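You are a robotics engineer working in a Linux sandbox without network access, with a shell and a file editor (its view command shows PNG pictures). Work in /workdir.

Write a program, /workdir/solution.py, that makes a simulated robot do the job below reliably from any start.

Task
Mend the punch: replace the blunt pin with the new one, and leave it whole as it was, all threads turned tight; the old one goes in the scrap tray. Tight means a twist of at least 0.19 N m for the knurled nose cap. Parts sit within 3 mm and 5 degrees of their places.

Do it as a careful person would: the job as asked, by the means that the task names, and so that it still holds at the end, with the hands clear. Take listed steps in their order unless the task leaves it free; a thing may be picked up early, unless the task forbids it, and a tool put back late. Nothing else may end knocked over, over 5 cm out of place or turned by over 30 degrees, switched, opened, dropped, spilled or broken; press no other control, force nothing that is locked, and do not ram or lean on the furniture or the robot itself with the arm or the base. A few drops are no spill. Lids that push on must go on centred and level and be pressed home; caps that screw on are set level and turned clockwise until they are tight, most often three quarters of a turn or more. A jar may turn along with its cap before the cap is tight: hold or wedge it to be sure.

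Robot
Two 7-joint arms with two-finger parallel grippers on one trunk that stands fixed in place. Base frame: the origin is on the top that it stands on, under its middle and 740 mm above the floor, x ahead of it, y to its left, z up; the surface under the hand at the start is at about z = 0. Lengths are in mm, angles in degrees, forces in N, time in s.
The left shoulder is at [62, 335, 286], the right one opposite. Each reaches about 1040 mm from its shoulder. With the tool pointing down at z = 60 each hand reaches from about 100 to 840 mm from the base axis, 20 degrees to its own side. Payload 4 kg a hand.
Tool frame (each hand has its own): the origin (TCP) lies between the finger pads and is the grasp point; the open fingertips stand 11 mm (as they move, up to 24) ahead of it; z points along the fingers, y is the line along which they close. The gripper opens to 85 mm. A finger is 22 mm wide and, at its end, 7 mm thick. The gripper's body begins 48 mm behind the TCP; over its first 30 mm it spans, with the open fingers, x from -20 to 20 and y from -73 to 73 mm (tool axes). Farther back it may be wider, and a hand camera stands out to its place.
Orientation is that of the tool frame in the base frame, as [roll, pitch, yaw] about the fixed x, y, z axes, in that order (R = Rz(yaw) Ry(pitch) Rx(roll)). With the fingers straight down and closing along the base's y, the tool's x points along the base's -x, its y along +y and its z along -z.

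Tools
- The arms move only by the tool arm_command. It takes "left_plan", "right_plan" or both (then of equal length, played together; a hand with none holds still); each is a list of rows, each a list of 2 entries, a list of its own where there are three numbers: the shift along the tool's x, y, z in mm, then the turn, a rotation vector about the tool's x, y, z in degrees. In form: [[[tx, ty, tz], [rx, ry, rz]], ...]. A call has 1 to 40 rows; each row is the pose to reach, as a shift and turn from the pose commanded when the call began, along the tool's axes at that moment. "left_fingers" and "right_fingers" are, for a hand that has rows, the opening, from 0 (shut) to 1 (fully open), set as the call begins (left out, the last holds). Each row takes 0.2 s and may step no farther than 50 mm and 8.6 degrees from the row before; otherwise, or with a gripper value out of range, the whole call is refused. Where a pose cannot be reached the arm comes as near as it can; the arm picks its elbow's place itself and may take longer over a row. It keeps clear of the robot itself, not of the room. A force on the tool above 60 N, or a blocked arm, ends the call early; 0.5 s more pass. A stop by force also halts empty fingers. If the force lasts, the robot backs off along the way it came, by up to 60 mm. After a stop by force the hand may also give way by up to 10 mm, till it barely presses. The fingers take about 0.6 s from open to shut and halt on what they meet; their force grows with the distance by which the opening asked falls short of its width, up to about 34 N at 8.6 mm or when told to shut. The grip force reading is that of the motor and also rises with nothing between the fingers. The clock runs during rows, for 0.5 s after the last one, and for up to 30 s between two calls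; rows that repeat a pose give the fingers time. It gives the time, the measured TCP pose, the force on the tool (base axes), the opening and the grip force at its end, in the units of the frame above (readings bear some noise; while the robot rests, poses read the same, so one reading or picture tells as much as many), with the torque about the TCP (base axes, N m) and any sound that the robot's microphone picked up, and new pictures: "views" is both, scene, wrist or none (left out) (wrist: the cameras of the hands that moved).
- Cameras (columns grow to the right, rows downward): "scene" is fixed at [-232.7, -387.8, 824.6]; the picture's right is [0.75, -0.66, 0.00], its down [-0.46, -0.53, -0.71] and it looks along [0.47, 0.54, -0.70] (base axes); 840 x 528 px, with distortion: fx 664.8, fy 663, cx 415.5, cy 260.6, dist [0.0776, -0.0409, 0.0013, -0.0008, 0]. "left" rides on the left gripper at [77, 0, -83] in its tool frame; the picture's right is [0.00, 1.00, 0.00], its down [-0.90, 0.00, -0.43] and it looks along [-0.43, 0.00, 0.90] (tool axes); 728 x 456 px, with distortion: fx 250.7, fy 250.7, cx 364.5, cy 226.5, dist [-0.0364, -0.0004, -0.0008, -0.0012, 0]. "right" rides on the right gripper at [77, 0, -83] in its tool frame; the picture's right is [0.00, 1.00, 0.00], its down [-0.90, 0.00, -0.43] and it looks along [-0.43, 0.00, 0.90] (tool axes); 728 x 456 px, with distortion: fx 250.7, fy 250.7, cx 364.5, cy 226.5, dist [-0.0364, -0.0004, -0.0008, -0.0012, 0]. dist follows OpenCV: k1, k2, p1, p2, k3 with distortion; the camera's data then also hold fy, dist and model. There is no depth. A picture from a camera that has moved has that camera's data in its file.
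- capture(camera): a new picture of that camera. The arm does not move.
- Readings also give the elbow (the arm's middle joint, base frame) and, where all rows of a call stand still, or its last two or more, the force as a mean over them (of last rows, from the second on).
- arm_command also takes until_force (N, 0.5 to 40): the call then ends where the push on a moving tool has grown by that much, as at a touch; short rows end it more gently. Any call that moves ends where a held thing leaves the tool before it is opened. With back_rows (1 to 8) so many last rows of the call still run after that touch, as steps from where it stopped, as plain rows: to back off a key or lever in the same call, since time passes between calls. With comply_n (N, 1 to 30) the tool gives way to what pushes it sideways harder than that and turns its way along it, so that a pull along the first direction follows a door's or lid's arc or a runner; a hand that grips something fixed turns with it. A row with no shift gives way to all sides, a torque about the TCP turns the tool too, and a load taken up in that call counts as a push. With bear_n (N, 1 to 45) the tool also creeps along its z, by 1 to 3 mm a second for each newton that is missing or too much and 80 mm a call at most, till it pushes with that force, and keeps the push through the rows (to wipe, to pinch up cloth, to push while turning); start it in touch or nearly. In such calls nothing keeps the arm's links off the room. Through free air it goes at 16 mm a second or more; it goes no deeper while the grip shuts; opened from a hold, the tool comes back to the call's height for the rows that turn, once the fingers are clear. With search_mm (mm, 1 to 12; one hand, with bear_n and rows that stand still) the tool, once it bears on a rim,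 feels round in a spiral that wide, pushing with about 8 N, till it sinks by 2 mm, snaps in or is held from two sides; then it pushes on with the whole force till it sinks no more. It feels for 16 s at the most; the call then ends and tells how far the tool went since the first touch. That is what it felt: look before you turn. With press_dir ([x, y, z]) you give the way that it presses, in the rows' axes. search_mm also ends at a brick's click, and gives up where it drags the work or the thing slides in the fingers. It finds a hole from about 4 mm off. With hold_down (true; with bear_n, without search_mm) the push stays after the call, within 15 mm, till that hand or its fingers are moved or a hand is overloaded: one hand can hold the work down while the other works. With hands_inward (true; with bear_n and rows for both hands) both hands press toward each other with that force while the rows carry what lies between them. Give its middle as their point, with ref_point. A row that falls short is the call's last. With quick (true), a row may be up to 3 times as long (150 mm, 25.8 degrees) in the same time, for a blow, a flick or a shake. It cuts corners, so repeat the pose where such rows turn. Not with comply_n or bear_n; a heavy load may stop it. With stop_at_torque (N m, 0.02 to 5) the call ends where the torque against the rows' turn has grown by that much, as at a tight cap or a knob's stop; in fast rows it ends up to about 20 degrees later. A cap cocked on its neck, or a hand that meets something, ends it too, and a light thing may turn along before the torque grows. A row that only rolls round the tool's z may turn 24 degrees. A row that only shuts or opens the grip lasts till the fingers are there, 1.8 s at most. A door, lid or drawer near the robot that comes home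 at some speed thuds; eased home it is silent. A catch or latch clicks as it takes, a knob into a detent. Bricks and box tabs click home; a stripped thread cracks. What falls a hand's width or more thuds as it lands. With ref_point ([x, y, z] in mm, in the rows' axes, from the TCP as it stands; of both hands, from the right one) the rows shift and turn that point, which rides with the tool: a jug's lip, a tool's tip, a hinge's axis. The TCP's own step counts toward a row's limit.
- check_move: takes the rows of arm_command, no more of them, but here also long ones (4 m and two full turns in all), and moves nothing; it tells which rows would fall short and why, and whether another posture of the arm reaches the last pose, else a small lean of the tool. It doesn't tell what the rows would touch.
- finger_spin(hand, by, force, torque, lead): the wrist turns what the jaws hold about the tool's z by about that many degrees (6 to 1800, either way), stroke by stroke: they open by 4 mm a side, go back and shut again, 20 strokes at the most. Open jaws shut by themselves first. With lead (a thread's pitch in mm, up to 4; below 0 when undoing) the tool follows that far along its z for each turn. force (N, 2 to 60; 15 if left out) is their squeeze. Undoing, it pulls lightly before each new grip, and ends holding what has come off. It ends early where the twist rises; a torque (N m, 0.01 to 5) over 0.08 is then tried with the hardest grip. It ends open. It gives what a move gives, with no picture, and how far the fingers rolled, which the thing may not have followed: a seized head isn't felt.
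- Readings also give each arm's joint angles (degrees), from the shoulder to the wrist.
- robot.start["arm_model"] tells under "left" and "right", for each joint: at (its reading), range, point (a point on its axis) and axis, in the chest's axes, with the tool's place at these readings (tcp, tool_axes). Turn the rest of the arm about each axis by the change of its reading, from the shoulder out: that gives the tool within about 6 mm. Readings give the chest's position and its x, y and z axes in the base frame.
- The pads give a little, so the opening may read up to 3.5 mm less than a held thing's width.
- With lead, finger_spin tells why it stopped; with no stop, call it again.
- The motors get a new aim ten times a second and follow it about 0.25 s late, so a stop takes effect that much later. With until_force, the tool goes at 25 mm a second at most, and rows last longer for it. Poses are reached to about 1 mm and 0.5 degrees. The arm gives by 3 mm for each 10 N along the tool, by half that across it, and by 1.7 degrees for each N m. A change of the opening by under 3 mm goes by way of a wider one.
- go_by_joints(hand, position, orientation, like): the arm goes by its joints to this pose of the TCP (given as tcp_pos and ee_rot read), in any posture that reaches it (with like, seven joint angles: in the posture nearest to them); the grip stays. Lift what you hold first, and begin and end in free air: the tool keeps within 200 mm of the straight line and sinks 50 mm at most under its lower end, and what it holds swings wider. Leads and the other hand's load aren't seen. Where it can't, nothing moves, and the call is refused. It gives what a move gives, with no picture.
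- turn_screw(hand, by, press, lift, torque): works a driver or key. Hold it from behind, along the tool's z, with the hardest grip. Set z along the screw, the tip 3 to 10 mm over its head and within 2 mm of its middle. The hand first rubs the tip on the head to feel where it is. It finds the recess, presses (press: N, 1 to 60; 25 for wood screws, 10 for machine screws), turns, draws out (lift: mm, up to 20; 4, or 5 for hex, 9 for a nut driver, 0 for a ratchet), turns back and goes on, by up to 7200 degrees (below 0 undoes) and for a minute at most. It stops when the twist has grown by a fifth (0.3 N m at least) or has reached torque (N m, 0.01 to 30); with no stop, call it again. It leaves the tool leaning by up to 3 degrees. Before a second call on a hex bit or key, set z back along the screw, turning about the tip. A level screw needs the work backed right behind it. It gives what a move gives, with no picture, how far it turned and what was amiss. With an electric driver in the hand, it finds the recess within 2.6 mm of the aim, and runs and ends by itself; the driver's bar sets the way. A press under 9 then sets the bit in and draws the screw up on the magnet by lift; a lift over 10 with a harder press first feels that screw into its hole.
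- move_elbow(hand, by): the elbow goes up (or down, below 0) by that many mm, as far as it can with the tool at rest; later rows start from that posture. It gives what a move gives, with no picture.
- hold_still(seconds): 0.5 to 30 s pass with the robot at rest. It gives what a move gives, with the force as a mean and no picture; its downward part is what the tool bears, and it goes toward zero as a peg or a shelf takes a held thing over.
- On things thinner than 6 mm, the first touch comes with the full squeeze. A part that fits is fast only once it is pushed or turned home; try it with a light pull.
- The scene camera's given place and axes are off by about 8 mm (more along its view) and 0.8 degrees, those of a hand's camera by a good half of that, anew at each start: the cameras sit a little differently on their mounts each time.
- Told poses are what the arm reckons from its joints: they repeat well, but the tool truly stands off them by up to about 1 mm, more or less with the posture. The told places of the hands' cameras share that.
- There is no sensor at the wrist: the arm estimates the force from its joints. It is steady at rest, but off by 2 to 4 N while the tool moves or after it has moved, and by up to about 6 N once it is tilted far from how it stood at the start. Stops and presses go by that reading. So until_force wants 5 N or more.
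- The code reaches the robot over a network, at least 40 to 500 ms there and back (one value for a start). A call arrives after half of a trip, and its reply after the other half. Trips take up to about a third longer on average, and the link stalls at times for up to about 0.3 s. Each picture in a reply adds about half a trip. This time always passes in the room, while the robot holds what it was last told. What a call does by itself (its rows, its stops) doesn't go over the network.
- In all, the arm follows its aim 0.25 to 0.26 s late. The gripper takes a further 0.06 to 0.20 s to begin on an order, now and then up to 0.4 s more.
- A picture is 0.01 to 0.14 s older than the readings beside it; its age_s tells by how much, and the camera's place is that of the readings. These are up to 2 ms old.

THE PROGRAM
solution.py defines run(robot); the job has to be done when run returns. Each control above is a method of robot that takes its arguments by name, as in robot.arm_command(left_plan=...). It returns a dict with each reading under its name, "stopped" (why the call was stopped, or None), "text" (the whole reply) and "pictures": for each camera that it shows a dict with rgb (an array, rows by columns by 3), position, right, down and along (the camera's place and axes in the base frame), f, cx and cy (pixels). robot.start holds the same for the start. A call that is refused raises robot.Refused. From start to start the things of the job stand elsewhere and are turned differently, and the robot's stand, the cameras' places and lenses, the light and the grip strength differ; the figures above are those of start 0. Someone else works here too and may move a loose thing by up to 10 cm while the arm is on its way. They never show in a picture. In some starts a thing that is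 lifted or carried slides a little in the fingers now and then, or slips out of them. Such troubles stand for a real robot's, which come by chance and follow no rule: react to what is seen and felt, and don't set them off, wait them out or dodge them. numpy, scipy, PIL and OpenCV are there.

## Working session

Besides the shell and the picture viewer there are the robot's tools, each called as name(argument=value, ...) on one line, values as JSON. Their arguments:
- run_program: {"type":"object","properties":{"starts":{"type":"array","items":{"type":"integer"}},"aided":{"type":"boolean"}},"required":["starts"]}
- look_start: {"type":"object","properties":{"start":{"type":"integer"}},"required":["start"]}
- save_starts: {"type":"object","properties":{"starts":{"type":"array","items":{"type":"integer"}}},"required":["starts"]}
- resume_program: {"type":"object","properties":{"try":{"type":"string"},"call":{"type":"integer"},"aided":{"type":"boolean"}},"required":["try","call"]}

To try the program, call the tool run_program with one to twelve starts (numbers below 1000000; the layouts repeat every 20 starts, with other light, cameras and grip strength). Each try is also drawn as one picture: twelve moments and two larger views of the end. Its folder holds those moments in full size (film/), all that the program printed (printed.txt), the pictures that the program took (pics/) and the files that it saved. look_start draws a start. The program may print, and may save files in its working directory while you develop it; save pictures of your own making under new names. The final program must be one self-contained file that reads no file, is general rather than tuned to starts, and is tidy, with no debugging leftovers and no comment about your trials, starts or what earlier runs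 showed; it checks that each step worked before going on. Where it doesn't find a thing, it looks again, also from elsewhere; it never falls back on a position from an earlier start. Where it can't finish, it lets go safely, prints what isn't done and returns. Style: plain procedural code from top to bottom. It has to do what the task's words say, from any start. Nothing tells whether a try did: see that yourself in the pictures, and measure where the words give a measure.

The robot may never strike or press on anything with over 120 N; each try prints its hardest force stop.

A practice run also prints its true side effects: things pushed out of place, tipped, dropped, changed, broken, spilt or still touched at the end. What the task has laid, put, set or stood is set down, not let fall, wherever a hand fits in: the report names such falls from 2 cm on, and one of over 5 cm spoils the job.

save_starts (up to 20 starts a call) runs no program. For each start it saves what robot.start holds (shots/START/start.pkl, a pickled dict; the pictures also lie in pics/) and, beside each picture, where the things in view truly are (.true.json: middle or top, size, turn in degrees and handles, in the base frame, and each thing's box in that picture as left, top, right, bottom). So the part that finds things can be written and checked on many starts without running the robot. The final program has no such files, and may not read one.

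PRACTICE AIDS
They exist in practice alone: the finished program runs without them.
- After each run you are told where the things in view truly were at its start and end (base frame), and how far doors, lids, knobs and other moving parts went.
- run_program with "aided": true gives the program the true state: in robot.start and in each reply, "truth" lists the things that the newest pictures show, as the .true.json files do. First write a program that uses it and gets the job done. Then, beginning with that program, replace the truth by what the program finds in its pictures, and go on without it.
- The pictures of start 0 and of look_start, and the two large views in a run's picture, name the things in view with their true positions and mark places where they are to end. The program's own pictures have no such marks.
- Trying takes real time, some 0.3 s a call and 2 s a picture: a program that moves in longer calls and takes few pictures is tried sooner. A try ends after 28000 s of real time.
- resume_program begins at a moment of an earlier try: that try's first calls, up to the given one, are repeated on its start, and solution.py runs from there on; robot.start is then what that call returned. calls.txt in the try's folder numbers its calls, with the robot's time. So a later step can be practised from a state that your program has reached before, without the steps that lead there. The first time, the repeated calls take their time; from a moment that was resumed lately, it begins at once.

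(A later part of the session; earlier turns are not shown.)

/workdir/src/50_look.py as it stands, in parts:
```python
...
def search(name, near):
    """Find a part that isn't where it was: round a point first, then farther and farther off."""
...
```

View /workdir/runs/052_start132/film.png

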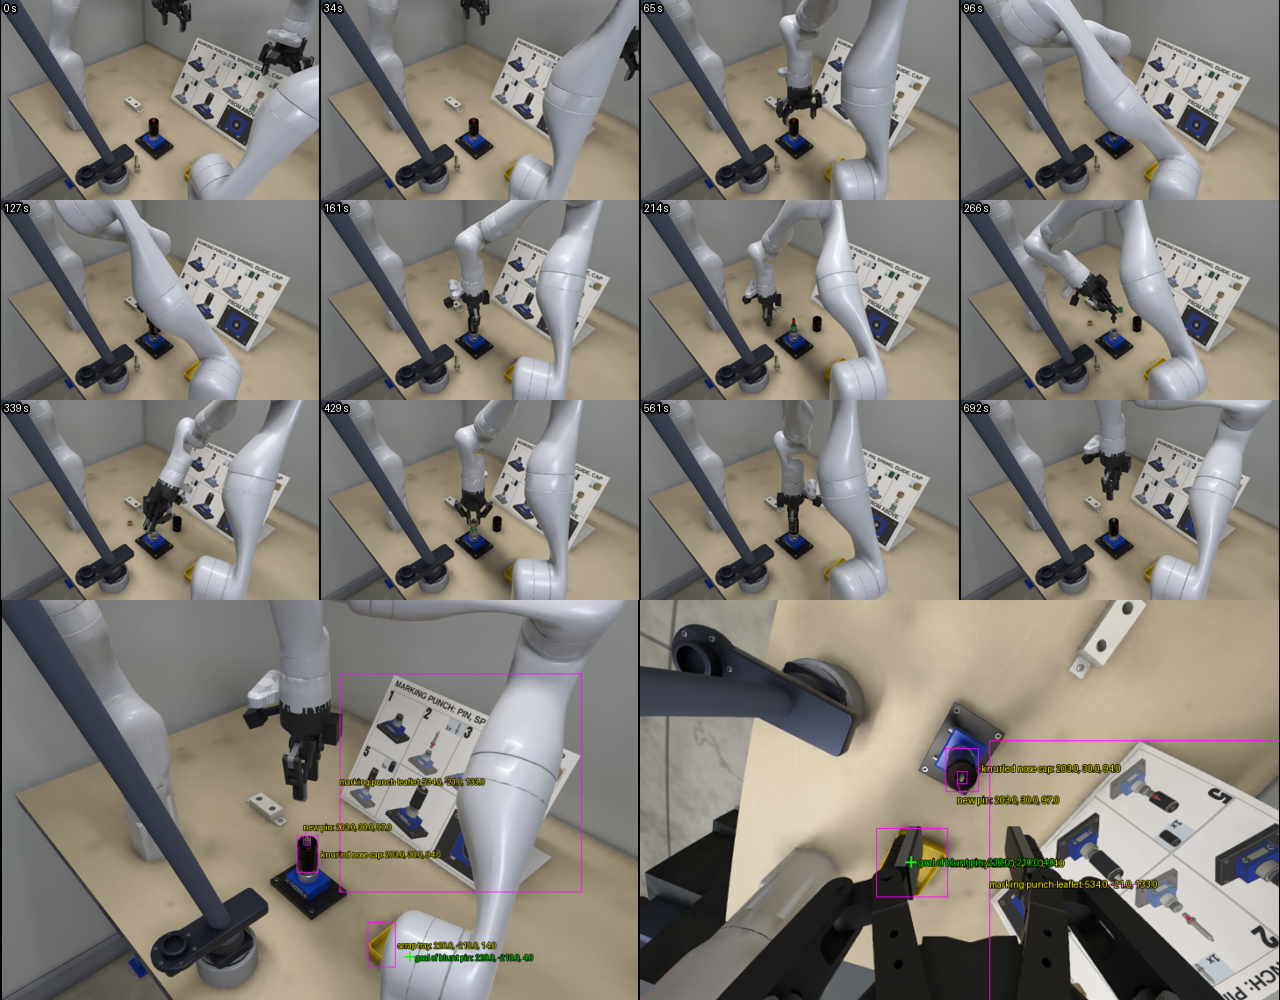

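```bash
cd /workdir && for d in runs/051_start* runs/052_start*; do echo "$(basename $d) $(awk '{c=substr($4,1,1); if($4=="check_move")c="."; if($4=="capture")c="P"; if($4=="hold_still")c="H"; if($4=="go_by_joints")c="J"; if($4=="move_elbow")c=""; if($4=="arm_command")c="a"; printf "%s",c}' $d/calls.txt | python -c "
import sys,re
s=sys.stdin.read(); m=re.search('a{17,}',s); t=s[m.end():]
t=re.sub(r'\.+','.',t); t=re.sub('a{2,}',lambda m:str(len(m[0])),t)
print('P=%d'%t.count('P'),t)")"; done
```

```text
051_start120 P=21 .3P2H2P.7.2P2H2P.7.2P2H2P.7.3P2H2P.2P5.5H2P.4P6.4P.3P.2P.2P5.4H2P.4P5.4H2P.3P5.5H2P.42Pa
051_start121 P=21 .2P2H2P.7.2P2H2P.7.2P2H2P.7.3P2H2P.4P5.5H2P.4P6.2P.aP.2P.2P5.4H2P.4P5.4H2P.3P5.5H2P.48Pa
051_start122 P=24 .2P2H2P.6.2P2H2P.7.2P2H2P.6.3P2H2P.5P5.5H2P.4P6.aP.aP.2P.2J.aP.2P.2P.2P5.4H2P.4P5.4H2P.3P5.5H2P.39Pa
051_start123 P=17 .3P2H2P.7.2P2H2P.7.2P2H2P.7.3P2H2P.3P5.5H2P.4P5.4H2P.4P5.4H2P.3P5.5HaH2P.51Pa
051_start124 P=17 .3P2H2P.7.2P2H2P.7.2P2H2P.6.4P2H2P.2P5.5H2P.4P5.4H2P.4P5.4H2P.3P5.5H2P.43Pa
051_start125 P=17 .2P2H2P.7.2P2H2P.7.2P2H2P.6.4P2H2P.3P5.5H2P.4P5.4H2P.4P5.4H2P.3P5.5H2P.57Pa
051_start126 P=20 .3P2H2P.7.2P2H2P.7.2P2H2P.6.3P2H2Pa.2P.2P.aP.2P5.5H2P.4P5.4H2P.4P5.4H2P.3P5.5H2P.40Pa
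051_start127 P=20 .3P2H2P.7.2P2H2P.7.2P2H2P.6.4P2H2Pa.aP.2P.2P.2P5.5H2P.4P5.4H2P.4P5.4H2P.3P5.5H2P.48Pa
051_start128 P=23 .2PaHa.aP.aP.aP.6.2P2H2P.7.2P2H2P.7.4P2H2P.3P5Ha.2P.2P.aP.2P5.5HaH2P.4P5.4H2P.4P5.4H2P.3P5.5H2P.59Pa
051_start129 P=17 .2P2H2P.7.2P2H2P.7.2P2H2P.6.6P2H2P.3P5.5H2P.4P5.4H2P.4P5.4H2P.4P5.5H2P.42Pa
052_start130 P=20 .2P2H2P.7.2P2H2P.7.2P2H2P.6Ha.2P.2P.aP.6.4P2H2P.4P5.5H2P.4P5.4H2P.4P5.4H2P.3P5.5H2P.46Pa
052_start131 P=21 .2P2H2P.7.2P2H2P.7.2P2H2P.8.5P2H2P.3P5.5H2P.4P5.4H2P.4P5Ha.2P.aP.2P.2P5.4H2P.3P5.5H2P.40Pa
052_start132 P=31 .3P2H2P.7.2P2H2P.7.2P2H2P.7.6P2H2Pa.2J.2P.2P.aP.3P5.5HaH2P.5P5.4H2P.4P5.4H2P.3P6.2P.2P.2P.2J.2P.2P.aP.2P5Ha.2J.2P.2P.2P.2P5.5H2P.56Pa
052_start133 P=17 .2P2H2P.7.2P2H2P.7.2P2H2P.6.4P2H2P.4P5.5HaH2P.4P5.4H2P.4P5.4H2P.3P5.5H2P.60Pa
052_start134 P=17 .3P2H2P.7.2P2H2P.7.2P2H2P.7.6P2H2P.4P5.5H2P.4P5.4H2P.4P5.4H2P.3P5.5H2P.38Pa
052_start135 P=17 .3P2H2P.7.2P2H2P.7.2P2H2P.7.6P2H2P.4P5.5H2P.4P5.4H2P.5P5.4H2P.3P5.5H2P.43Pa
052_start136 P=17 .3P2H2P.7.2P2H2P.7.2P2H2P.7.4P2H2P.3P5.5H2P.4P5.4H2P.4P5.4H2P.3P5.5H2P.44Pa
052_start137 P=17 .3P2H2P.7.2P2H2P.7.2P2H2P.8.4P2H2P.3P5.5H2P.4P5.4H2P.4P5.4H2P.3P5.5H2P.35Pa
052_start138 P=24 .2P2H2P.7.2P2H2P.7.2P2H2P.6.5P2H2P.4P5.5H2P.4P5.4H2P.4P5.2Ha.2J.2P.2P.2P.2P.aP.aP.2P5.4H2P.4P5.5H2P.39Pa
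052_start139 P=22 .2P2H2P.7.2P2H2P.7.2P2H2P.7.3P2H2Pa.2P.2P2J.2P5.3P2H2P.3P5.5H2P.3P5.4H2P.4P5.4H2P.3P5.5H2P.37Pa
```

```bash
cd /workdir && python - <<'E'
import re,glob
from PIL import Image, ImageDraw
rows=[]
for run in ['051_start120','051_start121','051_start122','052_start132']:
    L=[l.split() for l in open('runs/%s/calls.txt'%run)]
    s=''.join({'check_move':'.','capture':'P','hold_still':'H','arm_command':'a'}.get(l[3],'x') for l in L)
    m=list(re.finditer(r'Pa{6}\.',s))[-1]; i=m.start()
    print(run,L[i][0],[round(float(L[k+1][1])-float(L[k][1]),1) for k in range(i,i+7)])
    fs=sorted([f for f in glob.glob('runs/%s/pics/*.png'%run) if '/000_' not in f],key=lambda f:int(f.split('/')[-1].split('_')[0]))
    n=s[:i].count('P'); rows.append(fs[n:n+3])
W=Image.new('RGB',(485*3,304*4))
for y,r in enumerate(rows):
    for x,f in enumerate(r): W.paste(Image.open(f).resize((485,304)),(x*485,y*304))
W.save('tmp/v.png')
E
```

```text
051_start120 164 [1.1, 5.2, 1.8, 1.7, 1.8, 1.7, 0.4]
051_start121 165 [0.9, 4.9, 1.6, 1.5, 1.6, 1.7, 0.2]
051_start122 191 [1.2, 5.2, 1.8, 1.8, 1.9, 1.8, 0.3]
052_start132 238 [1.1, 4.2, 1.7, 1.8, 1.5, 1.6, 0.2]
```

View /workdir/tmp/v.png

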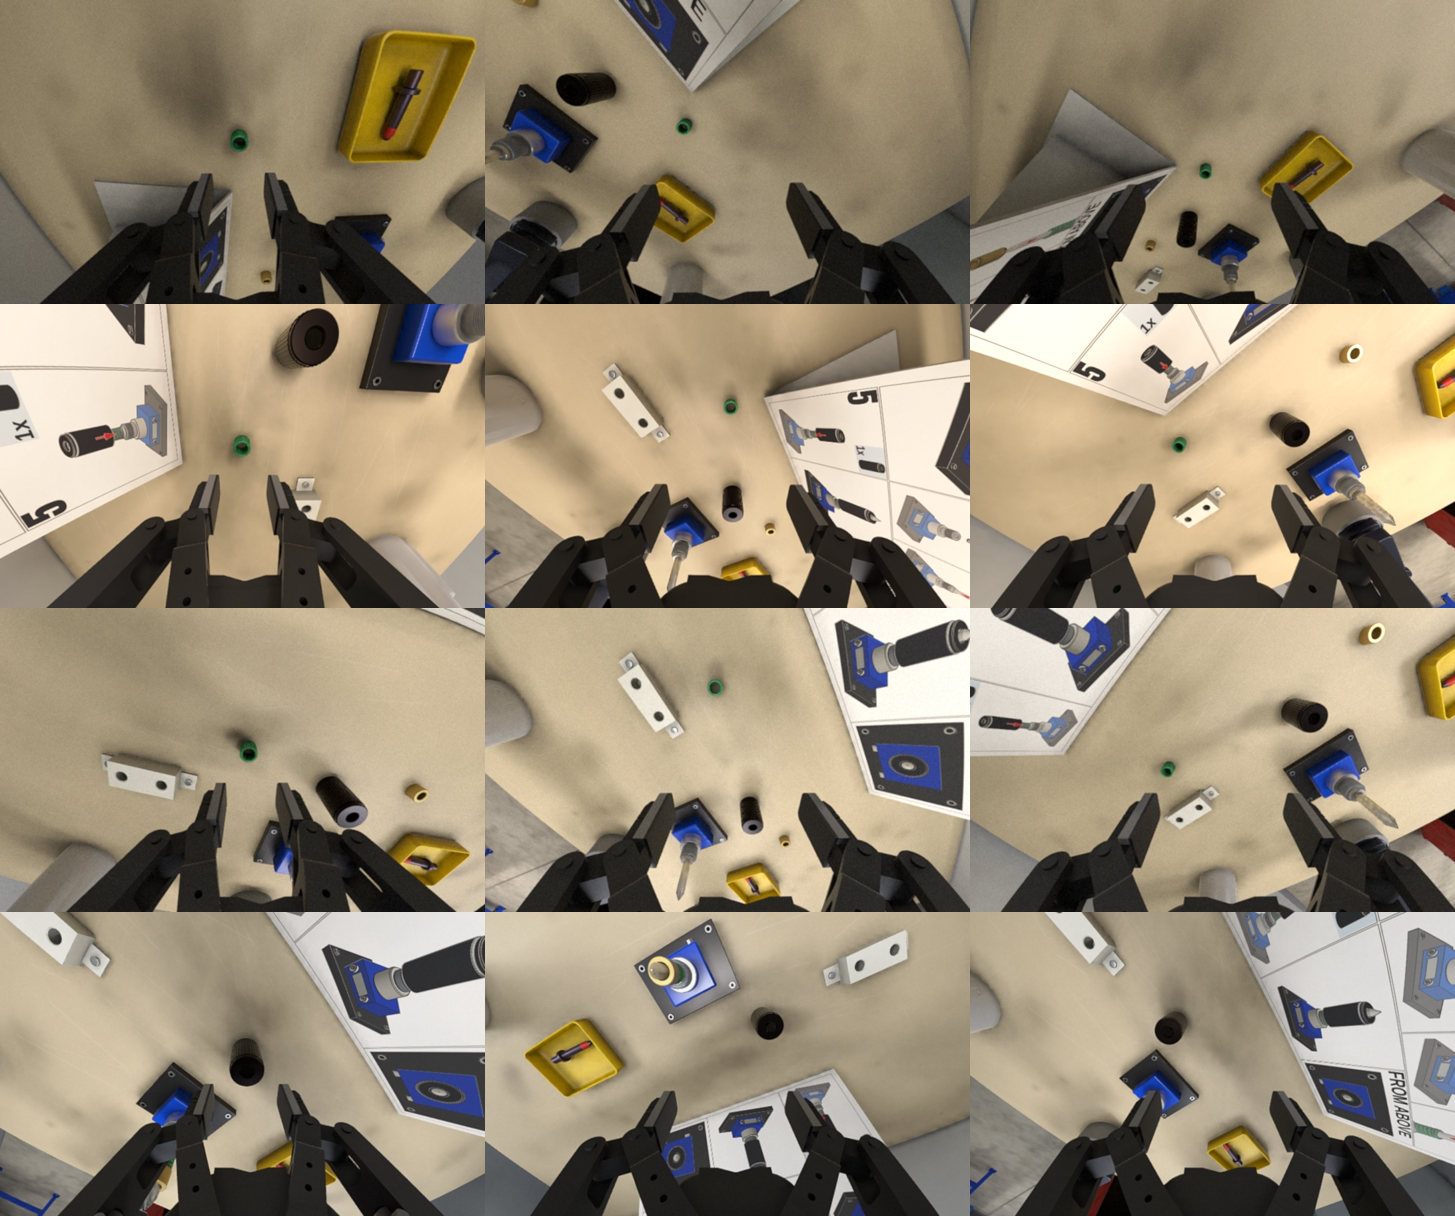

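```bash
cd /workdir && md5sum solution.py tmp/final_051.py && wc -l solution.py && python3 -m py_compile solution.py && grep -nE "open\(|pickle|json|truth|imwrite|\.save\(" solution.py | head
```

```text
eeb457a16575b5388ea7d9c7aba278f1  solution.py
eeb457a16575b5388ea7d9c7aba278f1  tmp/final_051.py
1556 solution.py
```

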